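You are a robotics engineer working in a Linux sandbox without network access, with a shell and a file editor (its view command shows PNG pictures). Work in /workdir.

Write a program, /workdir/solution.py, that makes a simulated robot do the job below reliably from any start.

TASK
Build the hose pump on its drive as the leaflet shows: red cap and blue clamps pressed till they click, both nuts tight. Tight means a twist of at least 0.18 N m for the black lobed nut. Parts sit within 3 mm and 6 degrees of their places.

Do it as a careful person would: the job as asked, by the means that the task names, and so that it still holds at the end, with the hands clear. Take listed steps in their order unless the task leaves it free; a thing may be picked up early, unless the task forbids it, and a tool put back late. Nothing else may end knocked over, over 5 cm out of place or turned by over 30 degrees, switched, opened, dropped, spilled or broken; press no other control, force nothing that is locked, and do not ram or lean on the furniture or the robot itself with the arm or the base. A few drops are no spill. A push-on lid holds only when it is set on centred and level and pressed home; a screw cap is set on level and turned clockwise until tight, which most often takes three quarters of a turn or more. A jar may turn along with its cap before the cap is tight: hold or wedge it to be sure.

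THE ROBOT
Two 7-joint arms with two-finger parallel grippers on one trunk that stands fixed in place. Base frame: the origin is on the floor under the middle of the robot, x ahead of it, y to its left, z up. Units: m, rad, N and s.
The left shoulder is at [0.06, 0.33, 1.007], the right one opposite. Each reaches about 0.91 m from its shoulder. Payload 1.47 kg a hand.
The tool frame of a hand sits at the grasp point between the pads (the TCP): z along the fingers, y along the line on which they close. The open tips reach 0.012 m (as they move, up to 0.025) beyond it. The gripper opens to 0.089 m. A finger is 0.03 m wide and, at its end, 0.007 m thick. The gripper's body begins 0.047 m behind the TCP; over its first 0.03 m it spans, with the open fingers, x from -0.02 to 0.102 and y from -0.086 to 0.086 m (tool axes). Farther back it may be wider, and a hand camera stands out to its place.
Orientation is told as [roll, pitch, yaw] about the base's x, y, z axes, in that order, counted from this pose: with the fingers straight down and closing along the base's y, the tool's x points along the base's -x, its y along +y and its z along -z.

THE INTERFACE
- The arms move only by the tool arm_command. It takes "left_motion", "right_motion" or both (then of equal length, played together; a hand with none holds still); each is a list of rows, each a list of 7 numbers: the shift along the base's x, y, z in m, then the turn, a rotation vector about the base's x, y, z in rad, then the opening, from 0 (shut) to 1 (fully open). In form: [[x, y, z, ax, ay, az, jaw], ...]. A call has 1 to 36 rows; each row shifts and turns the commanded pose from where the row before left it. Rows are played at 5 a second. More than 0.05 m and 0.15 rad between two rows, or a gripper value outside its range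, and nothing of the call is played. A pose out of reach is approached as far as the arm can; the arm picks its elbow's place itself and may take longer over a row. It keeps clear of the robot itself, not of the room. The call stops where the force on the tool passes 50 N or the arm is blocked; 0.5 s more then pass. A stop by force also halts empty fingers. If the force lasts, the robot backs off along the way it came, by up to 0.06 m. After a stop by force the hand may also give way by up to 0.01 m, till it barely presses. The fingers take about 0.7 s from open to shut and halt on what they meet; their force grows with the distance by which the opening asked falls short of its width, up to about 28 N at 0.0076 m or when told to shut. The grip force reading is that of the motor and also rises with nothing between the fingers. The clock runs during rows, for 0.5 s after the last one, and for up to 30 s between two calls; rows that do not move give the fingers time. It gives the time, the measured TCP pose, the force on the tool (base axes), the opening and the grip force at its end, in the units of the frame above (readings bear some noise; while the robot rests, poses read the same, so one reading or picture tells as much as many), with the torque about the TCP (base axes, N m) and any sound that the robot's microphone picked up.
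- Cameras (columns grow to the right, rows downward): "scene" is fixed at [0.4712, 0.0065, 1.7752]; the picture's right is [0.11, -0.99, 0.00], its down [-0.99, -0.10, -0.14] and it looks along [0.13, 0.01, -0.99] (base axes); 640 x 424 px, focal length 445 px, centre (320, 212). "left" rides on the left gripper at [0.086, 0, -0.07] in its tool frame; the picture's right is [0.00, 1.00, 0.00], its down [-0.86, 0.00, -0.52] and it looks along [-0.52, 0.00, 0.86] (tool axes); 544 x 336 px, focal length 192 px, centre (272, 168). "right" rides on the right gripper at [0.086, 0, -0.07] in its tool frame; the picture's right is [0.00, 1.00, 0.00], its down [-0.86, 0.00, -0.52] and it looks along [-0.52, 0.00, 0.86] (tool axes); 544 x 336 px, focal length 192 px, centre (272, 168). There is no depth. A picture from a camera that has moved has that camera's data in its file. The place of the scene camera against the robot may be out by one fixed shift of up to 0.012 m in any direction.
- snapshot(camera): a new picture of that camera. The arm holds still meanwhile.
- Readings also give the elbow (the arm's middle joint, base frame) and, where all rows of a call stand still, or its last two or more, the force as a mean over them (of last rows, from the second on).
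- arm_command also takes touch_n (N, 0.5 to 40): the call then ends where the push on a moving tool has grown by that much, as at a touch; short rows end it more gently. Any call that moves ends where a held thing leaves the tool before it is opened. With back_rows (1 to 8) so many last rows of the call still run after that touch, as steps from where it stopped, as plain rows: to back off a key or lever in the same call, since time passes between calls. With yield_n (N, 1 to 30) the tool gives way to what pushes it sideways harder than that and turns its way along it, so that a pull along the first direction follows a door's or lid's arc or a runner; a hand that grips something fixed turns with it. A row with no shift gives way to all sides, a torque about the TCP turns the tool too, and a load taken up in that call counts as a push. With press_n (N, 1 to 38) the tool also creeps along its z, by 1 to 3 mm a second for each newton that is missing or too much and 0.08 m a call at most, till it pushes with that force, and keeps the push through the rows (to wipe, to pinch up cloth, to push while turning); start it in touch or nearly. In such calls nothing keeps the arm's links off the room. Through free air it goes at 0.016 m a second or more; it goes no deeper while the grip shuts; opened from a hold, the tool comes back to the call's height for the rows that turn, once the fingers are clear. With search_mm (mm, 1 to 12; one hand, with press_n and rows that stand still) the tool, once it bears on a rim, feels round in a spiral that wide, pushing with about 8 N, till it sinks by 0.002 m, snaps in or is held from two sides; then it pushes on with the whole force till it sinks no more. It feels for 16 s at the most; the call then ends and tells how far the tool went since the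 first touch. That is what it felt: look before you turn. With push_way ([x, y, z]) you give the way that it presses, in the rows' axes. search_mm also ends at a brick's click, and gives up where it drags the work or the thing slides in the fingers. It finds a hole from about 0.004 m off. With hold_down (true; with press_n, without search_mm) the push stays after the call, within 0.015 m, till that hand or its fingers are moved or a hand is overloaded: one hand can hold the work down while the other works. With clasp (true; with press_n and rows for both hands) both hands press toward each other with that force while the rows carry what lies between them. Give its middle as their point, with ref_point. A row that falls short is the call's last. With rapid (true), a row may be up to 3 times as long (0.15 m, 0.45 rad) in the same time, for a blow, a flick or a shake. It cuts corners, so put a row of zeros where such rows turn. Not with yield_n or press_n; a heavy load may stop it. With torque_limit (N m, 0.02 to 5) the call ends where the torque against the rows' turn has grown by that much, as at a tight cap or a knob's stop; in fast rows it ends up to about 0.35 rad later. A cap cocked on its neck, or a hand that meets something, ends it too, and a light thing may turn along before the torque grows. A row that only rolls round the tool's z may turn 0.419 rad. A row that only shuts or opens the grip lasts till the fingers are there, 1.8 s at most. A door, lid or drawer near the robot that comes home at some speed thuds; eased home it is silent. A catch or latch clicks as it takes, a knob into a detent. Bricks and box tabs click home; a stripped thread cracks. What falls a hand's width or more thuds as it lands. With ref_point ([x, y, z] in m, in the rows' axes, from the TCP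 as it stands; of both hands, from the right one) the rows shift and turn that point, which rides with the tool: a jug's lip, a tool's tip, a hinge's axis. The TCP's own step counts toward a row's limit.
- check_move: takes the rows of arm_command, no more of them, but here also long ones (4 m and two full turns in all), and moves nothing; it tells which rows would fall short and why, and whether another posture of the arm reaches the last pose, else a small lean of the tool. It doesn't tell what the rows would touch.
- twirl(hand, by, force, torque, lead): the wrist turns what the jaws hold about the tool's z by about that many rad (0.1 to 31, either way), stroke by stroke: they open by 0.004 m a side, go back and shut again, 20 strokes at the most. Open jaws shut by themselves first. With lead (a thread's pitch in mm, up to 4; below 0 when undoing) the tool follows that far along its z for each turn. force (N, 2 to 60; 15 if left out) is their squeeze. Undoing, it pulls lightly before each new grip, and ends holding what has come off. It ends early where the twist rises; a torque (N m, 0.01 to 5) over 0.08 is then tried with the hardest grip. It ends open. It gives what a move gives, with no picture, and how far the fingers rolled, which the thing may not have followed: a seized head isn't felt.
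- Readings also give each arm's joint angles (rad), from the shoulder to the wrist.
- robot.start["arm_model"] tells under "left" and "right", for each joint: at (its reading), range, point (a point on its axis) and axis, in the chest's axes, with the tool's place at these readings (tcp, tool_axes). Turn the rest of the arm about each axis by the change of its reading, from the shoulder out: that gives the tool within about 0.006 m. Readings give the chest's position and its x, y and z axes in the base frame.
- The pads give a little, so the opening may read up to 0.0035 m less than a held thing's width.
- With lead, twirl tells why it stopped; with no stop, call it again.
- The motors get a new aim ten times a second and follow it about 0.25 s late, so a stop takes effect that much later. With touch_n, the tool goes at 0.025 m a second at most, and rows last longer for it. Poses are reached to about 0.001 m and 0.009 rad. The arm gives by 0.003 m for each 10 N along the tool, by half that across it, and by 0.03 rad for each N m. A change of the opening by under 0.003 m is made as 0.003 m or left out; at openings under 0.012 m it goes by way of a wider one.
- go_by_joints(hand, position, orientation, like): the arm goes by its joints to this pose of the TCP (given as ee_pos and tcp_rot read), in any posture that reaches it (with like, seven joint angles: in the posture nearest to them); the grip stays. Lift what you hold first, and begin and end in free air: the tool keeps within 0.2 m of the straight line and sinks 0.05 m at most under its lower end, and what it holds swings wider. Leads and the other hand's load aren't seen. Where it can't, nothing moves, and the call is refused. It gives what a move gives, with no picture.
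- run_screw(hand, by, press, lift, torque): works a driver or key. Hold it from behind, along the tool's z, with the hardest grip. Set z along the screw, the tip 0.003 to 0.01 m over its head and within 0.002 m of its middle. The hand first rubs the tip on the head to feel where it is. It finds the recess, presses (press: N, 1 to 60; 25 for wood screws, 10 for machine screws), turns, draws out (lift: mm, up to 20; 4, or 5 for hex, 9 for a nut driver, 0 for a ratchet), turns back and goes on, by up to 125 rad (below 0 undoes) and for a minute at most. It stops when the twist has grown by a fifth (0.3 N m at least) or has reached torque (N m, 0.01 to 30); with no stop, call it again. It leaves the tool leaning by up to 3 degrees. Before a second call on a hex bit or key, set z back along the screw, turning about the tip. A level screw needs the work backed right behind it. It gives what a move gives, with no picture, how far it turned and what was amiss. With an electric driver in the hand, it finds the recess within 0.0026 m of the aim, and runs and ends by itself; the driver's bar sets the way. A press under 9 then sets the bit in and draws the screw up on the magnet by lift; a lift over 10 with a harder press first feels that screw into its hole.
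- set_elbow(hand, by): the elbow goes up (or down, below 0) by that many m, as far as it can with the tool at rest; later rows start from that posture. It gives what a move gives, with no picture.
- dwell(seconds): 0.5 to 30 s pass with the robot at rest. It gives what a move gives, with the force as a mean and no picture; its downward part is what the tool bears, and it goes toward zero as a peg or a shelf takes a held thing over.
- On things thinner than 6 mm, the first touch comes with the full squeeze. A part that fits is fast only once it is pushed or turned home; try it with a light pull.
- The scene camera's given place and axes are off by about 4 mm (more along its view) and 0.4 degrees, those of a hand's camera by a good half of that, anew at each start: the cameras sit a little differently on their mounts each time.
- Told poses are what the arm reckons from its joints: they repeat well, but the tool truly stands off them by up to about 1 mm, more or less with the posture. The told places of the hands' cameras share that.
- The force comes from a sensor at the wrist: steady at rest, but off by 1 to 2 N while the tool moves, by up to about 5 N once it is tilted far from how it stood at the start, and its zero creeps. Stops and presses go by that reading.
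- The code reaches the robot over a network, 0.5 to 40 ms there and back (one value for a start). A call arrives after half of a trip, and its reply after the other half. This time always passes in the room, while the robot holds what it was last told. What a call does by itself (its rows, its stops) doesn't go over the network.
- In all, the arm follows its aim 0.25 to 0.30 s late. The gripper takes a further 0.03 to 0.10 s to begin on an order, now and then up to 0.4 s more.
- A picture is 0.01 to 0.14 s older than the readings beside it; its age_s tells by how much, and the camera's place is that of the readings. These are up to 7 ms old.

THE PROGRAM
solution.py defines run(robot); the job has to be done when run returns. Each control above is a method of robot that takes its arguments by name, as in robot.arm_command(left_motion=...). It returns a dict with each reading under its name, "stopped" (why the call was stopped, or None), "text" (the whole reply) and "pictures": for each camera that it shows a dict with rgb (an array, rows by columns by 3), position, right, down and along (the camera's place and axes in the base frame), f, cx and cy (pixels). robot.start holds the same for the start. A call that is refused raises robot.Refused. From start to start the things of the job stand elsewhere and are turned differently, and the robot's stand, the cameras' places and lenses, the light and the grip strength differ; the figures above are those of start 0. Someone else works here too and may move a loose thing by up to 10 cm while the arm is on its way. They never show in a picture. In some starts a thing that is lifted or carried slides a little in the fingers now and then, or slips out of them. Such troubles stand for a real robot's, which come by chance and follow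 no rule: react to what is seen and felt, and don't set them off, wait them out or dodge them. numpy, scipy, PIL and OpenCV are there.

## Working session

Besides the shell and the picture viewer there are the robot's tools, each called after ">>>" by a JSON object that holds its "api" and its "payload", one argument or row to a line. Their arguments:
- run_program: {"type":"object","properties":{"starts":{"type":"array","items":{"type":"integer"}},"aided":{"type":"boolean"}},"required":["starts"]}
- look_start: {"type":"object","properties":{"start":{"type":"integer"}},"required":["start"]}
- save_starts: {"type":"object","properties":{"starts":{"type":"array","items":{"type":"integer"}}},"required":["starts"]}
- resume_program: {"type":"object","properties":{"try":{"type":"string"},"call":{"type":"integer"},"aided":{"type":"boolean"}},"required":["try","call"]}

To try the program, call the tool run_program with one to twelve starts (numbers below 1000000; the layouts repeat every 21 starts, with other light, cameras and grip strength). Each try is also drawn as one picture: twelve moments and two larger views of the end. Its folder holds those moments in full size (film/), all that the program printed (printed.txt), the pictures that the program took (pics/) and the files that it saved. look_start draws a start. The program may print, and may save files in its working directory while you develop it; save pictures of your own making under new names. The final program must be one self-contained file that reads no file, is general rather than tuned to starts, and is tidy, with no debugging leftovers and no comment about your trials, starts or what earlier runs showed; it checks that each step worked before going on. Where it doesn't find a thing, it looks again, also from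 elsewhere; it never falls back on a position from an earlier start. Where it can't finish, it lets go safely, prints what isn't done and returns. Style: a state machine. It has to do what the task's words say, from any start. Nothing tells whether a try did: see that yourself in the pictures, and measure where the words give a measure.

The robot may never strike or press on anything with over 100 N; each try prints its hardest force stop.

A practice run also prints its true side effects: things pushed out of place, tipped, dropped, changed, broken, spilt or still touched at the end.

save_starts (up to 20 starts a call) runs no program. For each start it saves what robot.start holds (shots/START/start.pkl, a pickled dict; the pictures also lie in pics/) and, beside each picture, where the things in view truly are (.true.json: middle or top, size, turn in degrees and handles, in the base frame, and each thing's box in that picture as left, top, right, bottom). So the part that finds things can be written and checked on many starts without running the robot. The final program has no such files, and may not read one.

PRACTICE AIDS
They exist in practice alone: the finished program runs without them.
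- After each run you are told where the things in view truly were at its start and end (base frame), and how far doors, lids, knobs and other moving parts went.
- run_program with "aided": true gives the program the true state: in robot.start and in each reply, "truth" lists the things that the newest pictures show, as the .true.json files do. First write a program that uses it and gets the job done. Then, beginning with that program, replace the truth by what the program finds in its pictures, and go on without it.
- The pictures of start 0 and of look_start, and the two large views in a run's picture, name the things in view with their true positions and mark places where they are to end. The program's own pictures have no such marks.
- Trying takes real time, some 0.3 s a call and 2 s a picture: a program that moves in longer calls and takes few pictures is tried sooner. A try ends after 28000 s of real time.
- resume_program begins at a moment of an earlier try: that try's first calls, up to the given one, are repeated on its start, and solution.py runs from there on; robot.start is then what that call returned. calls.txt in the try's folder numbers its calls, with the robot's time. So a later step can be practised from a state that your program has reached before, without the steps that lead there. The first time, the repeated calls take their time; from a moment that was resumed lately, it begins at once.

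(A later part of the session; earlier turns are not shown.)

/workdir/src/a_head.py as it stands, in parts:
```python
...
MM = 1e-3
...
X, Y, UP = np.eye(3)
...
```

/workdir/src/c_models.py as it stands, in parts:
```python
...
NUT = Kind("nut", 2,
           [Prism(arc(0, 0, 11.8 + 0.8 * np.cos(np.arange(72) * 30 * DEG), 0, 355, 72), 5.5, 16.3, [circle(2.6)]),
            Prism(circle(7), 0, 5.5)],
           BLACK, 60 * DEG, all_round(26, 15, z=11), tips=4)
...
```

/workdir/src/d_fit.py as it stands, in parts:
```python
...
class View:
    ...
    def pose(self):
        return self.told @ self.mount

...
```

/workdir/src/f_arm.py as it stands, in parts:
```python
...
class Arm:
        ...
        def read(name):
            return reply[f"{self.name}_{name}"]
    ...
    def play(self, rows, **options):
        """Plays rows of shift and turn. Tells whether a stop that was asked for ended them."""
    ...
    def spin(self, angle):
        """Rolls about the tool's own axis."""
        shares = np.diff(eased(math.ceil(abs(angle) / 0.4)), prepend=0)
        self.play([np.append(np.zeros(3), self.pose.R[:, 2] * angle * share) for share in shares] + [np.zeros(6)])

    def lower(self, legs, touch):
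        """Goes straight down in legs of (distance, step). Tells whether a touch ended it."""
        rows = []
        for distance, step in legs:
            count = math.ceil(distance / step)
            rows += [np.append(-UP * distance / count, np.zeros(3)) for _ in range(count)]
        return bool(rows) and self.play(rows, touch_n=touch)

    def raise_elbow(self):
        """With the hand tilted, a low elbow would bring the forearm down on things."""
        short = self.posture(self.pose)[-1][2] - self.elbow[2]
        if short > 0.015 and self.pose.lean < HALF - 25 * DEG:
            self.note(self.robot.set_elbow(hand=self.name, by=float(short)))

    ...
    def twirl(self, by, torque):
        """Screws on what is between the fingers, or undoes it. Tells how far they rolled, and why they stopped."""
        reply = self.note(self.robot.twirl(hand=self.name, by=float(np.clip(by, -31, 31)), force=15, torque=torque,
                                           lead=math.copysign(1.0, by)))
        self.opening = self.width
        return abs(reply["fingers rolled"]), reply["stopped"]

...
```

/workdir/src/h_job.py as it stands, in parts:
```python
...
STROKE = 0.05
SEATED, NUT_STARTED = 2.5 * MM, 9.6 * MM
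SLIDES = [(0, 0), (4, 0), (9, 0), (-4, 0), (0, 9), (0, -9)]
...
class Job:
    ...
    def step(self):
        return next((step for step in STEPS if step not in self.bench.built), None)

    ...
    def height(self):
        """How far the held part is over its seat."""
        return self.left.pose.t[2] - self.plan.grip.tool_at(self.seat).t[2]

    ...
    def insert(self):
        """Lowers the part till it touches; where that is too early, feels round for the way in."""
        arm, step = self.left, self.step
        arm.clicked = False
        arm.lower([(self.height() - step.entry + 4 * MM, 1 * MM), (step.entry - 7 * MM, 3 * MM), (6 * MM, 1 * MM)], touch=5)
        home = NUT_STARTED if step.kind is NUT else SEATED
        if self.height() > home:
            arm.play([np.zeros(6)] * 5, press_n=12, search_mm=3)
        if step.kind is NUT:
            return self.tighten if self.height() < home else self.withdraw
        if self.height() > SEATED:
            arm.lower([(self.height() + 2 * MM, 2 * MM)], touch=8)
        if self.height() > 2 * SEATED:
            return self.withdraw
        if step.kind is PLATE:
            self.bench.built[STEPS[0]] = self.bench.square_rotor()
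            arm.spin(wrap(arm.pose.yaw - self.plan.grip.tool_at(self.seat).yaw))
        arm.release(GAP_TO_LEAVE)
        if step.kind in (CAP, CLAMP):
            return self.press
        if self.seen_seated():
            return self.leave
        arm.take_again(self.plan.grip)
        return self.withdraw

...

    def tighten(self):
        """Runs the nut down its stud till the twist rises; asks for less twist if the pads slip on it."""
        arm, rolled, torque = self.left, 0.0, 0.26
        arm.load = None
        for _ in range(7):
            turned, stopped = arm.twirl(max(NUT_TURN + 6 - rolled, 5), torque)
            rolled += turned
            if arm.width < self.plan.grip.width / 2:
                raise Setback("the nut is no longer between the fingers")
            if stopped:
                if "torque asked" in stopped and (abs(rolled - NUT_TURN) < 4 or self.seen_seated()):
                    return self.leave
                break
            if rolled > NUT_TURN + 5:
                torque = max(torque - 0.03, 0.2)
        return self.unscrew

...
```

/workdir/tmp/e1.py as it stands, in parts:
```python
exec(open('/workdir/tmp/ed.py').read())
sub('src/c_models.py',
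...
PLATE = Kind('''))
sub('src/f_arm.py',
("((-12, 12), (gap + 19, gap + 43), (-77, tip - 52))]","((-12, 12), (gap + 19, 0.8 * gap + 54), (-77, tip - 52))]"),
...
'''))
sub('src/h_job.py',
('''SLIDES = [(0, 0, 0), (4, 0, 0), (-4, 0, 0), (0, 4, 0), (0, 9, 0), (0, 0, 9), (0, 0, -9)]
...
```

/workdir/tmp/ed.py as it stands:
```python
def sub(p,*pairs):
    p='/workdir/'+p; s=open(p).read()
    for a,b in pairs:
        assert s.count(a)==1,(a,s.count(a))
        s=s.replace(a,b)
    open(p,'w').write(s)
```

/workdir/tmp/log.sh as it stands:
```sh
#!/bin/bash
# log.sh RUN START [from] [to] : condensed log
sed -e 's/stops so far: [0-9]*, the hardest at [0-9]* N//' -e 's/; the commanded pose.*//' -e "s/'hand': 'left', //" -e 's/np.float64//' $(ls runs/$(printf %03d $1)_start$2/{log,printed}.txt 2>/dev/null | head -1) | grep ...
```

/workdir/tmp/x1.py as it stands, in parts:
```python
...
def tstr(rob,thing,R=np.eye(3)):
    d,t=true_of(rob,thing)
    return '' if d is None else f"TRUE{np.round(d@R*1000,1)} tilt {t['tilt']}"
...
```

View /workdir/runs/023_start202/film.png

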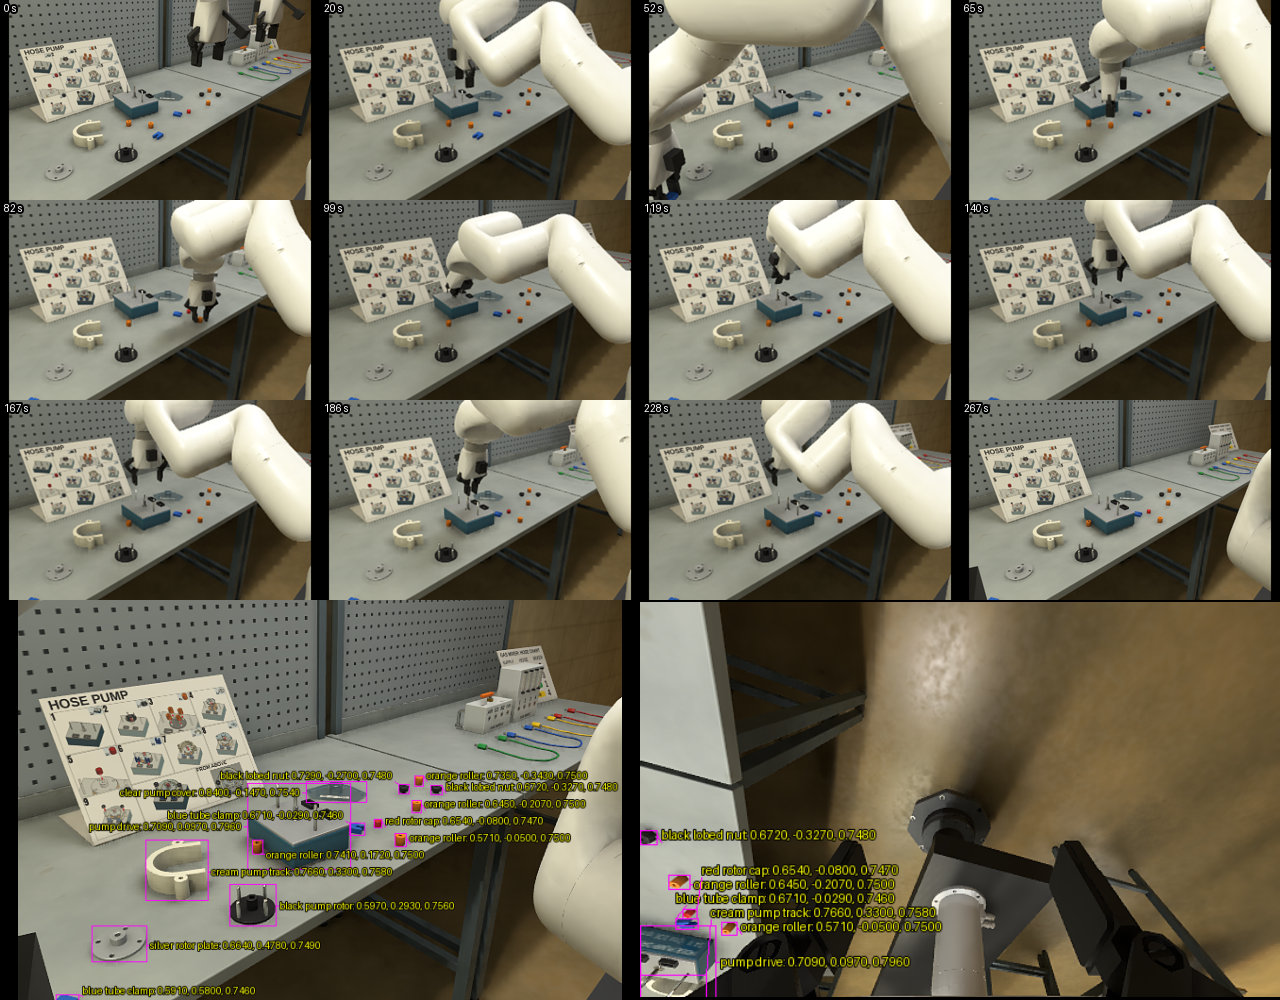

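```bash
cd /workdir; ls runs/023_start209/pics | tr '\n' ' ' | tail -c 2200; echo; grep -n twirl runs/023_start209/calls.txt; ls runs/023_start209/film; ls runs/023_start202/pics | tr '\n' ' '
```

```text
ng 429_left.json 429_left.png 432_left.json 432_left.png 434_left.json 434_left.png 439_left.json 439_left.png 441_left.json 441_left.png 443_left.json 443_left.png 445_left.json 445_left.png 447_left.json 447_left.png 455_scene.json 455_scene.png 457_left.json 457_left.png 459_left.json 459_left.png 461_left.json 461_left.png 463_left.json 463_left.png 465_left.json 465_left.png 467_left.json 467_left.png 469_left.json 469_left.png 471_left.json 471_left.png 476_right.json 476_right.png 478_right.json 478_right.png 480_right.json 480_right.png 482_right.json 482_right.png 484_right.json 484_right.png 486_right.json 486_right.png 488_right.json 488_right.png 490_right.json 490_right.png 494_right.json 494_right.png 496_right.json 496_right.png 505_left.json 505_left.png 507_left.json 507_left.png 511_left.json 511_left.png 513_left.json 513_left.png 515_left.json 515_left.png 517_left.json 517_left.png 519_left.json 519_left.png 532_scene.json 532_scene.png 534_left.json 534_left.png 536_left.json 536_left.png 538_left.json 538_left.png 540_left.json 540_left.png 542_left.json 542_left.png 544_left.json 544_left.png 546_left.json 546_left.png 548_left.json 548_left.png 552_right.json 552_right.png 554_right.json 554_right.png 556_right.json 556_right.png 559_right.json 559_right.png 561_right.json 561_right.png 563_right.json 563_right.png 567_scene.json 567_scene.png 569_left.json 569_left.png 571_left.json 571_left.png 573_left.json 573_left.png 575_left.json 575_left.png 577_left.json 577_left.png 579_left.json 579_left.png 581_left.json 581_left.png 583_left.json 583_left.png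 587_right.json 587_right.png 589_right.json 589_right.png 591_right.json 591_right.png 593_right.json 593_right.png 595_right.json 595_right.png 598_right.json 598_right.png 602_scene.json 602_scene.png 604_left.json 604_left.png 606_left.json 606_left.png 608_left.json 608_left.png 610_left.json 610_left.png 612_left.json 612_left.png 614_left.json 614_left.png 616_left.json 616_left.png 618_left.json 618_left.png 622_right.json 622_right.png 624_right.json 624_right.png 626_right.json 626_right.png 628_right.json 628_right.png 630_right.json 630_right.png 632_right.json 632_right.png 
403:403 742.5 s twirl
472:472 933.3 s twirl
473:473 993.1 s twirl
474:474 1035.8 s twirl
00_0s.png
01_49s.png
02_98s.png
03_143s.png
04_232s.png
05_329s.png
06_512s.png
07_709s.png
08_835s.png
09_1046s.png
10_1174s.png
11_1251s.png
000_left.json 000_left.png 000_right.json 000_right.png 000_scene.json 000_scene.png 004_scene.json 004_scene.png 007_left.json 007_left.png 009_left.json 009_left.png 011_left.json 011_left.png 014_left.json 014_left.png 016_left.json 016_left.png 021_left.json 021_left.png 024_left.json 024_left.png 032_left.json 032_left.png 034_left.json 034_left.png 039_left.json 039_left.png 042_left.json 042_left.png 052_left.json 052_left.png 055_left.json 055_left.png 065_left.json 065_left.png 068_left.json 068_left.png 073_left.json 073_left.png 075_left.json 075_left.png 085_left.json 085_left.png 088_left.json 088_left.png 091_left.json 091_left.png 093_left.json 093_left.png 103_left.json 103_left.png 106_left.json 106_left.png 109_left.json 109_left.png 111_left.json 111_left.png 121_left.json 121_left.png 123_left.json 123_left.png 128_scene.json 128_scene.png 130_left.json 130_left.png 132_left.json 132_left.png 137_scene.json 137_scene.png 139_left.json 139_left.png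 141_left.json 141_left.png 
```

```bash
cd /workdir; sed -n 380,412p runs/023_start209/calls.txt | tr '\n' ';'; echo; python - <<'E'
import glob
from PIL import Image
fs=sorted(glob.glob('runs/023_start209/pics/*_left.png'))
n=[int(f.split('/')[-1][:3]) for f in fs]
print([k for k in n if 405<k<470])
sel=[f for f,k in zip(fs,n) if k in (439,441,443,445,447,457)]
im=Image.new('RGB',(544*3,336*2))
for i,f in enumerate(sel): im.paste(Image.open(f),(544*(i%3),336*(i//3)))
im.save('tmp/v1.png')
E
```

```text
380 690.5 s arm_command;381 694.5 s arm_command;382 695.6 s arm_command;383 695.6 s snapshot;384 698.0 s arm_command;385 703.6 s arm_command;386 703.7 s snapshot;387 705.6 s arm_command;388 705.6 s snapshot;389 706.8 s arm_command;390 709.4 s arm_command;391 710.7 s arm_command;392 710.7 s snapshot;393 715.8 s arm_command;394 715.8 s snapshot;395 717.7 s arm_command;396 717.7 s snapshot;397 719.4 s arm_command;398 719.5 s snapshot;399 720.8 s arm_command;400 720.8 s snapshot;401 722.1 s arm_command;402 724.5 s arm_command;403 742.5 s twirl;404 744.0 s arm_command;405 749.4 s arm_command;406 750.9 s go_by_joints;407 750.9 s snapshot;408 759.7 s arm_command;409 759.8 s snapshot;410 761.7 s arm_command;411 761.7 s snapshot;412 770.0 s arm_command;
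[411, 413, 417, 419, 421, 423, 425, 429, 432, 434, 439, 441, 443, 445, 447, 457, 459, 461, 463, 465, 467, 469]
```

View /workdir/tmp/v1.png

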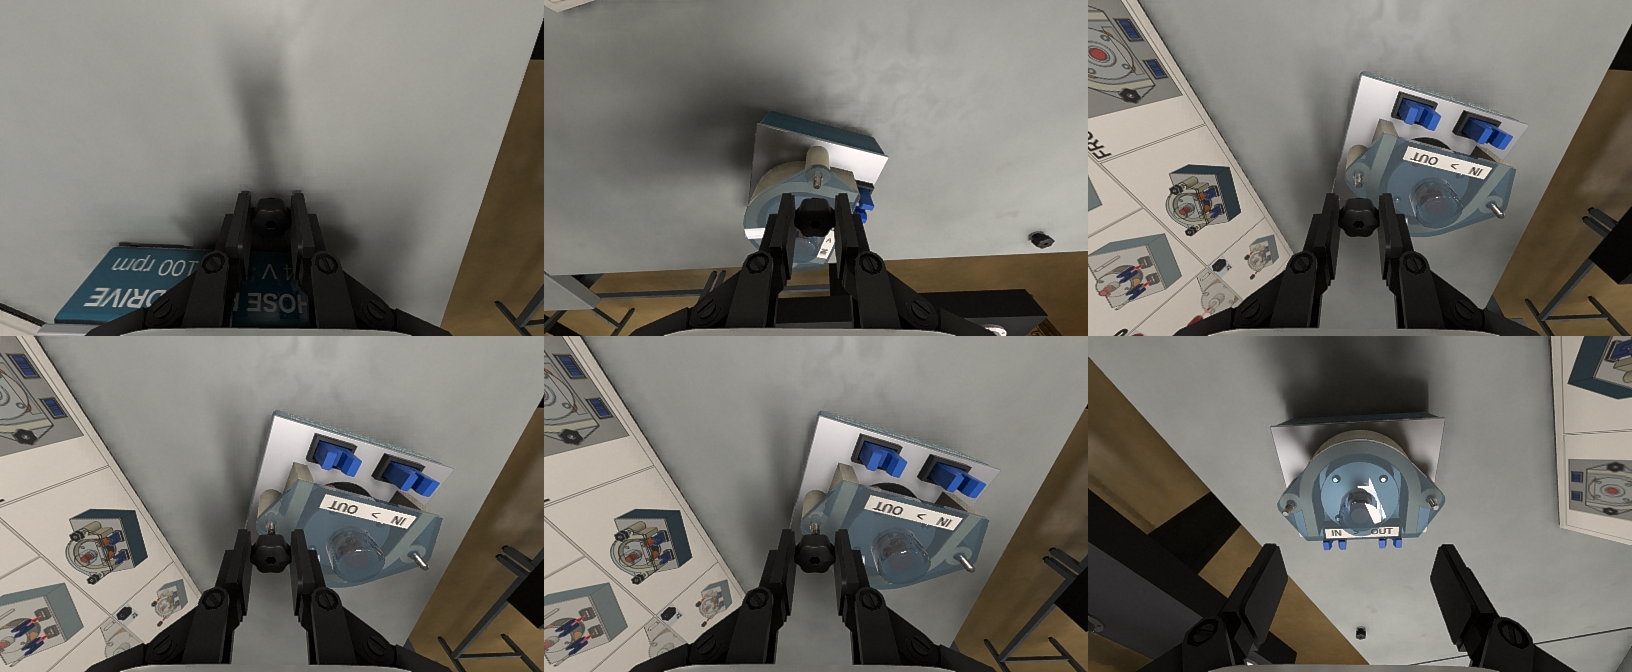

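```bash
cd /workdir; cp solution.py tmp/final_023.py; cat > solution.py <<'E'
import numpy as np
def tr(r):
    return [(t['name'],np.round(np.array(t['centre'])*1000,1).tolist(),t['tilt']) for t in r.get('truth',[]) if 'nut' in t['name'] or 'cover' in t['name'] or 'drive' in t['name']]
def run(robot):
    print(robot.start['text'][:1500])
    r=robot.snapshot(camera='left'); print(tr(r))
    r=robot.twirl(hand='left',by=31.0,force=15,torque=0.26,lead=1.0)
    print(r['text'][:1500])
    r=robot.snapshot(camera='left'); print(tr(r))
E
```

```text
(no output)
```

>>> {"api": "resume_program", "payload": {
  "try": "023_start209",
  "call": 402,
  "aided": true
}}

```text
start 209: the program ran to its end; ended at 786 s after 3 calls; force stops 0; side effects: none; picture: runs/024_start209/film.png
truly, at the start (base frame, m): pump drive middle [0.693, 0.065, 0.796], turned -21.0 degrees; cream pump track middle [0.713, 0.287, 0.758], turned 132.0 degrees; black pump rotor middle [0.525, 0.317, 0.756], turned 114.0 degrees; orange roller middle [0.465, -0.151, 0.75], turned 142.0 degrees; orange roller middle [0.526, 0.18, 0.75], turned 42.0 degrees; orange roller middle [0.494, -0.059, 0.75], turned -114.0 degrees; orange roller middle [0.569, -0.102, 0.75], turned -26.0 degrees; silver rotor plate middle [0.7, 0.486, 0.749], turned -13.0 degrees; clear pump cover middle [0.647, -0.196, 0.754], turned 164.0 degrees; blue tube clamp middle [0.638, -0.086, 0.746], turned -39.0 degrees; black lobed nut middle [0.557, 0.001, 0.748], turned -16.0 degrees; blue tube clamp middle [0.469, -0.201, 0.746], turned 96.0 degrees; black lobed nut middle [0.473, -0.289, 0.748], turned 122.0 degrees; red rotor cap middle [0.582, -0.375, 0.747], turned 84.0 degrees
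truly, at the end (base frame, m): pump drive middle [0.63, 0.089, 0.796], turned -20.0 degrees; cream pump track middle [0.634, 0.1, 0.816], turned -21.0 degrees; black pump rotor middle [0.631, 0.093, 0.816], turned 158.0 degrees; orange roller middle [0.643, 0.066, 0.815], turned 121.0 degrees; orange roller middle [0.605, 0.081, 0.815], turned -33.0 degrees; silver rotor plate middle [0.631, 0.093, 0.834], turned -113.0 degrees; clear pump cover middle [0.635, 0.099, 0.848], turned -20.0 degrees; blue tube clamp middle [0.64, 0.03, 0.815], turned 160.0 degrees; black lobed nut middle [0.691, 0.071, 0.852], turned 93.0 degrees; blue tube clamp middle [0.584, 0.051, 0.815], turned -20.0 degrees; black lobed nut middle [0.473, -0.289, 0.748], turned 122.0 degrees; pump leaflet middle [0.952, 0.101, 0.873], turned -83.0 degrees
time: 724.5
left_ee_pos: [0.6912, 0.0713, 0.8772]
left_tcp_rot: [0.009, 0.002, 1.48]
left_contact_force: [-1.5, 1.2, -0.5]
left_ft_torque: [-0.06, -0.04, 0.0]
left_width: 0.026
left_gripper_force: 27.8
left_joint angles: [-2.416, -0.974, 2.459, 0.984, 0.567, 1.353, -1.506]
left_elbow: [0.281, 0.179, 1.1378]
right_ee_pos: [0.1968, -0.7053, 1.0072]
right_tcp_rot: [0.003, -0.004, 1.922]
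right_contact_force: [0.3, -0.6, -1.4]
right_ft_torque: [0.1, 0.01, -0.01]
right_width: 0.0512
right_gripper_force: 0.0
right_joint angles: [-1.257, -0.255, 0.035, 2.19, 0.005, 1.21, -0.007]
right_elbow: [0.055, -0.3069, 1.3041]
left joints allow a turn about the tool's z of: [1.745, -4.712]
chest position: [-0.0001, 0.0002, 1.007]
chest axes: [[1.0, 0.0, 0.0], [0.0, 1.0, 0.0], [0.0, 0.0, 1.0]]
stopped in row 9 (left hand): the force on the tool changed by as much as was asked; the commanded pose now lies on the row's line, as far along as the tool got
[('pump drive', [630.0, 89.0, 796.0], 0), ('clear pump cover', [635.0, 99.0, 848.0], 0), ('black lobed nut', [691.0, 71.0, 856.0], 1), ('black lobed nut', [473.0, -289.0, 748.0], 0)]
time: 785.6
left_ee_pos: [0.6909, 0.0717, 0.8762]
left_tcp_rot: [0.0, 0.007, 0.065]
left_contact_force: [-0.4, 0.5, -0.2]
left_mean force: [-0.44, 0.43, -0.08]
left_ft_torque: [-0.07, -0.07, -0.02]
left_width: 0.0388
left_gripper_force: 0.0
left_joint angles: [-2.295, -1.096, 2.119, 0.97, 0.873, 1.454, -3.019]
left_elbow: [0.2752, 0.1549, 1.1171]
right_ee_pos: [0.1969, -0.7053, 1.0071]
right_tcp_rot: [0.003, -0.004, 1.922]
right_contact_force: [-0.3, -0.2, -1.4]
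right_mean force: [-0.2, -0.37, -1.36]
right_ft_torque: [0.05, -0.07, -0.01]
right_width: 0.0512
right_gripper_force: 0.1
right_joint angles: [-1.257, -0.255, 0.033, 2.19, 0.005, 1.21, -0.005]
right_elbow: [0.054, -0.307, 1.304]
chest position: [-0.0001, 0.0002, 1.007]
chest axes: [[1.0, 0.0, 0.0], [0.0, 1.0, 0.0], [0.0, 0.0, 1.0]]
fingers rolled: 17.104
strokes: 6
[('pump drive', [630.0, 89.0, 796.0], 0), ('clear pump cover', [635.0, 99.0, 848.0], 0), ('black lobed nut', [691.0, 71.0, 852.0], 0), ('black lobed nut', [473.0, -289.0, 748.0], 0)]
```

```bash
cd /workdir; ls tmp/final_023.py; cat > solution.py <<'E'
import numpy as np
def tr(r):
    return [(t['name'],np.round(np.array(t['centre'])*1000,1).tolist(),t['tilt']) for t in r.get('truth',[]) if 'nut' in t['name'] or 'cover' in t['name'] or 'drive' in t['name']]
def run(robot):
    print('\n'.join(l for l in robot.start['text'].split('\n') if not l.startswith(('right','chest'))))
    r=robot.snapshot(camera='left'); print(tr(r))
E
```

```text
tmp/final_023.py
```

>>> {"api": "resume_program", "payload": {
  "try": "023_start209",
  "call": 403,
  "aided": true
}}

```text
start 209: the program ran to its end; ended at 742 s after 1 calls; force stops 0; side effects: wp nut0 on the floor; picture: runs/025_start209/film.png
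truly, at the start (base frame, m): pump drive middle [0.693, 0.065, 0.796], turned -21.0 degrees; cream pump track middle [0.713, 0.287, 0.758], turned 132.0 degrees; black pump rotor middle [0.525, 0.317, 0.756], turned 114.0 degrees; orange roller middle [0.465, -0.151, 0.75], turned 142.0 degrees; orange roller middle [0.526, 0.18, 0.75], turned 42.0 degrees; orange roller middle [0.494, -0.059, 0.75], turned -114.0 degrees; orange roller middle [0.569, -0.102, 0.75], turned -26.0 degrees; silver rotor plate middle [0.7, 0.486, 0.749], turned -13.0 degrees; clear pump cover middle [0.647, -0.196, 0.754], turned 164.0 degrees; blue tube clamp middle [0.638, -0.086, 0.746], turned -39.0 degrees; black lobed nut middle [0.557, 0.001, 0.748], turned -16.0 degrees; blue tube clamp middle [0.469, -0.201, 0.746], turned 96.0 degrees; black lobed nut middle [0.473, -0.289, 0.748], turned 122.0 degrees; red rotor cap middle [0.582, -0.375, 0.747], turned 84.0 degrees
truly, at the end (base frame, m): pump drive middle [0.63, 0.089, 0.796], turned -20.0 degrees; cream pump track middle [0.634, 0.1, 0.816], turned -21.0 degrees; black pump rotor middle [0.631, 0.093, 0.816], turned 158.0 degrees; orange roller middle [0.643, 0.066, 0.815], turned 121.0 degrees; orange roller middle [0.605, 0.081, 0.815], turned -33.0 degrees; silver rotor plate middle [0.632, 0.093, 0.834], turned -113.0 degrees; clear pump cover middle [0.635, 0.099, 0.848], turned -20.0 degrees; blue tube clamp middle [0.64, 0.03, 0.815], turned 160.0 degrees; blue tube clamp middle [0.584, 0.051, 0.815], turned -20.0 degrees; black lobed nut middle [0.473, -0.289, 0.748], turned 122.0 degrees; pump leaflet middle [0.952, 0.101, 0.873], turned -83.0 degrees
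time: 742.5
left_ee_pos: [0.6916, 0.0706, 0.8751]
left_tcp_rot: [0.009, -0.005, -2.716]
left_contact_force: [-0.3, 0.4, -0.3]
left_mean force: [-0.26, 0.43, -0.25]
left_ft_torque: [-0.06, -0.02, -0.01]
left_width: 0.0
left_gripper_force: 22.2
left_joint angles: [-2.279, -1.112, 2.075, 0.981, 0.922, 1.457, 0.466]
left_elbow: [0.273, 0.1521, 1.1142]
heard: thud, thud
fingers rolled: 1.047
strokes: 1
stopped: the grip shut on nothing
[('pump drive', [630.0, 89.0, 796.0], 0), ('clear pump cover', [635.0, 99.0, 848.0], 0), ('black lobed nut', [-8.0, 3247.0, 13.0], 90), ('black lobed nut', [473.0, -289.0, 748.0], 0)]
```

```bash
cd /workdir; cat > solution.py <<'E'
import numpy as np
def tr(r):
    return [(np.round(np.array(t['centre'])*1000,1).tolist(),t['tilt'],t.get('turn')) for t in r.get('truth',[]) if 'nut' in t['name']][:1]
def show(n,r):
    print(n,np.round(np.array(r['left_ee_pos'])*1000,1),r['left_contact_force'],r['left_ft_torque'],r['left_width'],round(r['left_joint angles'][6],2),(r['stopped'] or '')[:40],r.get('heard'))
def run(robot):
    z=[0]*7
    def pull():
        r=robot.arm_command(left_motion=[[0,0,0.001,0,0,0,0]]*4,touch_n=4); show(' pull',r)
        print('   ',tr(robot.snapshot(camera='left')))
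        r=robot.arm_command(left_motion=[[0,0,-0.001,0,0,0,0]]*7,touch_n=4); show(' down',r)
        print('   ',tr(robot.snapshot(camera='left')))
    pull()
    for a in (0.3,0.4,0.4,0.4):
        r=robot.arm_command(left_motion=[[0,0,0,0,0,-a,0],z]); show('turn',r)
        pull()
E
```

```text
(no output)
```

>>> {"api": "resume_program", "payload": {
  "try": "023_start209",
  "call": 402,
  "aided": true
}}

```text
start 209: the program ran to its end; ended at 744 s after 24 calls; force stops 0; side effects: wp nut0 is still touched; picture: runs/026_start209/film.png
truly, at the start (base frame, m): pump drive middle [0.693, 0.065, 0.796], turned -21.0 degrees; cream pump track middle [0.713, 0.287, 0.758], turned 132.0 degrees; black pump rotor middle [0.525, 0.317, 0.756], turned 114.0 degrees; orange roller middle [0.465, -0.151, 0.75], turned 142.0 degrees; orange roller middle [0.526, 0.18, 0.75], turned 42.0 degrees; orange roller middle [0.494, -0.059, 0.75], turned -114.0 degrees; orange roller middle [0.569, -0.102, 0.75], turned -26.0 degrees; silver rotor plate middle [0.7, 0.486, 0.749], turned -13.0 degrees; clear pump cover middle [0.647, -0.196, 0.754], turned 164.0 degrees; blue tube clamp middle [0.638, -0.086, 0.746], turned -39.0 degrees; black lobed nut middle [0.557, 0.001, 0.748], turned -16.0 degrees; blue tube clamp middle [0.469, -0.201, 0.746], turned 96.0 degrees; black lobed nut middle [0.473, -0.289, 0.748], turned 122.0 degrees; red rotor cap middle [0.582, -0.375, 0.747], turned 84.0 degrees
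truly, at the end (base frame, m): pump drive middle [0.63, 0.089, 0.796], turned -20.0 degrees; cream pump track middle [0.635, 0.1, 0.816], turned -21.0 degrees; black pump rotor middle [0.631, 0.093, 0.816], turned 158.0 degrees; orange roller middle [0.643, 0.066, 0.815], turned 121.0 degrees; orange roller middle [0.605, 0.081, 0.815], turned -33.0 degrees; silver rotor plate middle [0.632, 0.093, 0.834], turned -113.0 degrees; clear pump cover middle [0.635, 0.099, 0.848], turned -20.0 degrees; blue tube clamp middle [0.64, 0.03, 0.815], turned 160.0 degrees; black lobed nut middle [0.691, 0.071, 0.854], turned -90.0 degrees; blue tube clamp middle [0.584, 0.051, 0.815], turned -20.0 degrees; black lobed nut middle [0.473, -0.289, 0.748], turned 122.0 degrees; pump leaflet middle [0.952, 0.101, 0.873], turned -83.0 degrees
 pull [691.4  70.6 882.2] [-0.7, 0.5, -0.2] [-0.05, -0.09, -0.01] 0.026 -1.5  None
    [([691.0, 71.0, 861.0], 1, None)]
 down [691.6  70.7 877.9] [-0.8, 0.7, 0.1] [-0.04, -0.04, -0.01] 0.026 -1.51 stopped in row 7 (left hand): the force  None
    [([691.0, 71.0, 857.0], 1, None)]
turn [691.4  70.6 878.1] [-0.3, 0.5, -0.4] [-0.07, -0.03, 0.0] 0.026 -1.8  None
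 pull [690.9  70.7 882.1] [-0.4, 0.5, -0.2] [-0.06, -0.04, -0.01] 0.026 -1.79  None
    [([691.0, 71.0, 861.0], 1, None)]
 down [691.   70.7 877.5] [-0.9, 0.9, -0.1] [-0.05, -0.04, 0.0] 0.026 -1.79 stopped in row 7 (left hand): the force  None
    [([691.0, 71.0, 857.0], 1, None)]
turn [690.5  71.  877.2] [-0.4, 0.5, -0.3] [-0.08, -0.05, -0.02] 0.026 -2.18  None
 pull [691.5  70.8 882.2] [-0.4, 0.6, -0.3] [-0.06, -0.06, -0.01] 0.026 -2.18  None
    [([691.0, 71.0, 861.0], 1, None)]
 down [690.8  71.4 875.2] [-0.2, 0.5, -0.4] [-0.07, -0.01, 0.01] 0.026 -2.18 stopped in row 7 (left hand): the force  None
    [([691.0, 71.0, 854.0], 0, None)]
turn [690.9  71.3 875.1] [-4.3, 2.0, 0.4] [-0.14, -0.06, 0.03] 0.026 -2.57  None
 pull [690.9  71.4 875.1] [-1.5, 0.4, -1.2] [-0.12, -0.01, 0.0] 0.026 -2.58 stopped in row 4 (left hand): the force  None
    [([691.0, 71.0, 854.0], 0, None)]
 down [690.9  71.3 875.1] [-0.8, 0.6, -0.6] [-0.13, 0.0, -0.02] 0.026 -2.58 stopped in row 2 (left hand): the force  None
    [([691.0, 71.0, 854.0], 0, None)]
turn [690.9  71.3 875. ] [-4.1, 2.4, 0.1] [-0.12, -0.03, 0.02] 0.026 -2.96  None
 pull [690.9  71.3 875. ] [-1.2, 1.2, -1.0] [-0.1, 0.02, -0.01] 0.026 -2.96 stopped in row 4 (left hand): the force  None
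    [([691.0, 71.0, 854.0], 0, None)]
 down [690.9  71.3 875. ] [-0.5, 0.9, -0.7] [-0.15, 0.02, -0.03] 0.026 -2.96 stopped in row 3 (left hand): the force  None
    [([691.0, 71.0, 854.0], 0, None)]
```

```bash
cd /workdir; for s in 112 113 114 115 116 117; do tmp/log.sh 22 $s | grep -A9 "insert" | grep -B4 twirl | grep -E "off seat|twirl" | cut -c1-190; done | head -40
```

```text
      off seat [[-0.36  0.08  6.9 ] [-0.16 -0.19 -0.06]]
   [439] 877s l twirl {'by': 31.0, 'force': 15, 'torque': 0.26, 'lead': 1.0} p=[715.7 168.9 871.6] F=[ 0.2 -0.4  0.5] Tz=0.00 w=38.9 fingers rolled: 17.453 | strokes: 7
   [440] 946s l twirl {'by': 26.547, 'force': 15, 'torque': 0.26, 'lead': 1.0} p=[716.1 168.6 869.1] F=[ 0.3 -0.2  0.5] Tz=0.00 w=38.9 fingers rolled: 18.85 | strokes: 7
   [441] 969s l twirl {'by': 7.697000000000003, 'force': 15, 'torque': 0.26, 'lead': 1.0} p=[716.5 169.1 868.8] F=[ 0.8 -0.3 -0.1] Tz=0.00 w=39.3 fingers rolled: 1.501 | strokes: 3 | stopped
      off seat [[-0.63 -0.13  7.1 ] [-0.02 -0.21 -0.3 ]]
   [479] 1104s l twirl {'by': 31.0, 'force': 15, 'torque': 0.26, 'lead': 1.0} p=[591.4 190.3 871.5] F=[ 0.6 -0.3  0.3] Tz=-0.01 w=38.0 fingers rolled: 19.373 | strokes: 7
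   [480] 1181s l twirl {'by': 24.627, 'force': 15, 'torque': 0.26, 'lead': 1.0} p=[592.  190.7 868.4] F=[0.3 0.1 0.4] Tz=0.00 w=38.0 fingers rolled: 17.82 | strokes: 8 | stopped: the twist a
      off seat [[-0.3   0.23  6.9 ] [ 0.18  0.32 -0.01]]
   [427] 851s l twirl {'by': 31.0, 'force': 15, 'torque': 0.26, 'lead': 1.0} p=[597.3 233.  872.1] F=[ 0.2 -0.3 -1.1] Tz=-0.01 w=38.7 fingers rolled: 17.977 | strokes: 7
   [428] 912s l twirl {'by': 26.023, 'force': 15, 'torque': 0.26, 'lead': 1.0} p=[597.5 233.3 870.5] F=[ 0.  -0.2 -0.9] Tz=0.00 w=38.7 fingers rolled: 15.708 | strokes: 6
   [429] 946s l twirl {'by': 10.314999999999998, 'force': 15, 'torque': 0.26, 'lead': 1.0} p=[597.3 233.1 869.3] F=[ 0.1  0.5 -1.2] Tz=0.00 w=39.0 fingers rolled: 4.468 | strokes: 4 | stoppe
      off seat [[0.08 0.35 7.2 ] [-0.28  0.37  0.35]]
   [449] 1040s l twirl {'by': 31.0, 'force': 15, 'torque': 0.26, 'lead': 1.0} p=[722.2 246.5 871.1] F=[ 0.   0.3 -0.8] Tz=-0.01 w=38.1 fingers rolled: 20.071 | strokes: 7
   [450] 1101s l twirl {'by': 23.929, 'force': 15, 'torque': 0.26, 'lead': 1.0} p=[722.  246.7 867.8] F=[-0.2  0.4 -1.1] Tz=0.01 w=38.1 fingers rolled: 15.533 | strokes: 6
   [451] 1124s l twirl {'by': 8.396, 'force': 15, 'torque': 0.26, 'lead': 1.0} p=[722.5 246.1 868.3] F=[-0.2  0.3 -0.9] Tz=-0.02 w=38.1 fingers rolled: 2.286 | strokes: 3 | stopped: the twis
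      off seat [[ 0.1  -0.37  7.4 ] [-0.37  0.09  0.03]]
   [436] 881s l twirl {'by': 31.0, 'force': 15, 'torque': 0.26, 'lead': 1.0} p=[584.2 132.6 874.4] F=[ 0.1 -0.3  0.2] Tz=0.00 w=38.8 fingers rolled: 17.977 | strokes: 7
   [437] 941s l twirl {'by': 26.023, 'force': 15, 'torque': 0.26, 'lead': 1.0} p=[584.5 132.1 873.2] F=[-0.1 -0.4  0.1] Tz=-0.01 w=38.8 fingers rolled: 15.708 | strokes: 6
   [438] 975s l twirl {'by': 10.314999999999998, 'force': 15, 'torque': 0.26, 'lead': 1.0} p=[584.3 132.4 873.6] F=[-0.2 -0.2  0.2] Tz=0.00 w=39.6 fingers rolled: 4.59 | strokes: 4 | stopped
      off seat [[ 0.14 -0.25  6.9 ] [-0.04 -0.38  0.01]]
   [476] 1108s l twirl {'by': 31.0, 'force': 15, 'torque': 0.26, 'lead': 1.0} p=[710.3 128.1 871.2] F=[ 0.2 -0.6  0.7] Tz=0.00 w=38.8 fingers rolled: 19.722 | strokes: 7
   [477] 1168s l twirl {'by': 24.278, 'force': 15, 'torque': 0.26, 'lead': 1.0} p=[710.3 128.3 869. ] F=[ 0.1 -0.4  0.5] Tz=0.01 w=38.8 fingers rolled: 15.359 | strokes: 6
   [478] 1193s l twirl {'by': 8.918999999999997, 'force': 15, 'torque': 0.26, 'lead': 1.0} p=[710.6 128.6 868.2] F=[-0.2 -0.6  0.5] Tz=0.00 w=39.2 fingers rolled: 2.443 | strokes: 3 | stoppe
      off seat [[0.26 0.3  6.9 ] [-0.21  0.03  0.  ]]
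   [402] 797s l twirl {'by': 31.0, 'force': 15, 'torque': 0.26, 'lead': 1.0} p=[734.4 203.7 872.1] F=[0.  0.4 0.3] Tz=0.00 w=38.8 fingers rolled: 17.802 | strokes: 7
   [403] 858s l twirl {'by': 26.198, 'force': 15, 'torque': 0.26, 'lead': 1.0} p=[735.5 203.8 868.7] F=[-0.3  0.5  0.1] Tz=0.00 w=38.8 fingers rolled: 15.533 | strokes: 6
   [404] 893s l twirl {'by': 10.665, 'force': 15, 'torque': 0.26, 'lead': 1.0} p=[735.  203.7 868.3] F=[-0.3  0.5  0.1] Tz=-0.01 w=39.1 fingers rolled: 4.608 | strokes: 4 | stopped: the twis
      off seat [[-0.15 -0.06  7.1 ] [-0.   -0.   -0.04]]
   [424] 984s l twirl {'by': 31.0, 'force': 15, 'torque': 0.26, 'lead': 1.0} p=[611.3 177.1 873.3] F=[-0.2  0.3  0. ] Tz=-0.01 w=38.8 fingers rolled: 18.151 | strokes: 7
   [425] 1044s l twirl {'by': 25.849, 'force': 15, 'torque': 0.26, 'lead': 1.0} p=[611.6 176.8 871.4] F=[-0.4  0.3 -0.2] Tz=-0.01 w=38.8 fingers rolled: 15.708 | strokes: 6
   [426] 1078s l twirl {'by': 10.140999999999998, 'force': 15, 'torque': 0.26, 'lead': 1.0} p=[611.6 176.8 871. ] F=[-0.5 -0.1  0.1] Tz=-0.01 w=39.1 fingers rolled: 4.154 | strokes: 4 | stop
      off seat [[-0.18  0.61  6.7 ] [-0.35  0.11  0.12]]
   [440] 878s l twirl {'by': 31.0, 'force': 15, 'torque': 0.26, 'lead': 1.0} p=[597.9 206.1 872.6] F=[-0.7 -0.5  0.5] Tz=-0.01 w=38.4 fingers rolled: 17.977 | strokes: 7
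   [441] 938s l twirl {'by': 26.023, 'force': 15, 'torque': 0.26, 'lead': 1.0} p=[598.4 205.7 870. ] F=[-1.  -0.3  0.6] Tz=-0.01 w=38.1 fingers rolled: 15.708 | strokes: 6
   [442] 971s l twirl {'by': 10.314999999999998, 'force': 15, 'torque': 0.26, 'lead': 1.0} p=[597.9 205.8 870.3] F=[-0.9 -0.3  0.4] Tz=-0.01 w=38.4 fingers rolled: 4.049 | strokes: 4 | stopp
      off seat [[0.4  0.11 6.8 ] [-0.18 -0.11  0.1 ]]
   [480] 1105s l twirl {'by': 31.0, 'force': 15, 'torque': 0.26, 'lead': 1.0} p=[722.7 218.3 873.3] F=[-0.8 -0.6  0.3] Tz=0.00 w=38.4 fingers rolled: 19.722 | strokes: 7
   [481] 1183s l twirl {'by': 24.278, 'force': 15, 'torque': 0.26, 'lead': 1.0} p=[723.  219.  871.6] F=[-0.8 -0.2  0.4] Tz=-0.01 w=38.4 fingers rolled: 17.628 | strokes: 8 | stopped: the tw
      off seat [[-0.11  0.18  7.  ] [0.08 0.15 0.03]]
   [409] 801s l twirl {'by': 31.0, 'force': 15, 'torque': 0.26, 'lead': 1.0} p=[598.1 160.4 871.5] F=[ 1.1  0.  -0.5] Tz=-0.01 w=37.9 fingers rolled: 20.42 | strokes: 7
```

```bash
cd /workdir; python - <<'E'
exec(open('/workdir/tmp/ed.py').read())
sub('src/h_job.py',
("SEATED, NUT_STARTED = 2.5 * MM, 9.6 * MM","SEATED, NUT_STARTED = 2.5 * MM, 8 * MM"),
("""        home = NUT_STARTED if step.kind is NUT else SEATED
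        if self.height() > home:
            arm.play([np.zeros(6)] * 5, press_n=12, search_mm=3)
        if step.kind is NUT:
            return self.tighten if self.height() < home else self.withdraw
""","""        if self.height() > (NUT_STARTED if step.kind is NUT else SEATED):
            arm.feel_in()
        if step.kind is NUT:
            return self.start_nut
"""),
('''    def tighten(self):''','''    def start_nut(self):
        """Turns the nut onto the thread. The fingers stay shut till a light pull shows that it has caught."""
        arm = self.left
        for _ in range(3):
            arm.spin(0.6)
            if arm.held_fast():
                return self.tighten
            arm.spin(-0.6)
            arm.lower([(self.height() - 4 * MM, 1 * MM)], touch=5)
            arm.feel_in()
        return self.withdraw

    def tighten(self):'''))
sub('src/f_arm.py',
('''    def raise_elbow(self):''','''    def feel_in(self):
        """Lets a part that bears on a rim feel round for its way in."""
        self.play([np.zeros(6)] * 5, press_n=12, search_mm=3)

    def held_fast(self):
        """Whether the load stays down under a light pull."""
        before = self.pose.t[2]
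        return self.play([np.append(UP * MM, np.zeros(3))] * 6, touch_n=4) and self.pose.t[2] < before + 3 * MM

    def raise_elbow(self):'''))
E
cat >> tmp/x1.py <<'E'
_hf=Arm.held_fast
def hf(self):
    j=self.robot.job; h=j.height(); r=_hf(self); print(f'      caught {r} height {h*1000:.1f} -> {j.height()*1000:.1f}'); return r
Arm.held_fast=hf
_sj=Arm.set_jaws
def sj(self,opening):
    _sj(self,opening); j=self.robot.job
    if j.dev_state=='grasp' and opening==0 and abs(self.width-j.plan.grip.width)>3*MM:
        self.robot.snapshot(camera='scene'); print(f'      MISSED width {self.width*1000:.1f}',tstr(self.robot,j.plan.thing))
Arm.set_jaws=sj
E
python tmp/build.py --extra tmp/x1.py
```

```text
1819 lines
```

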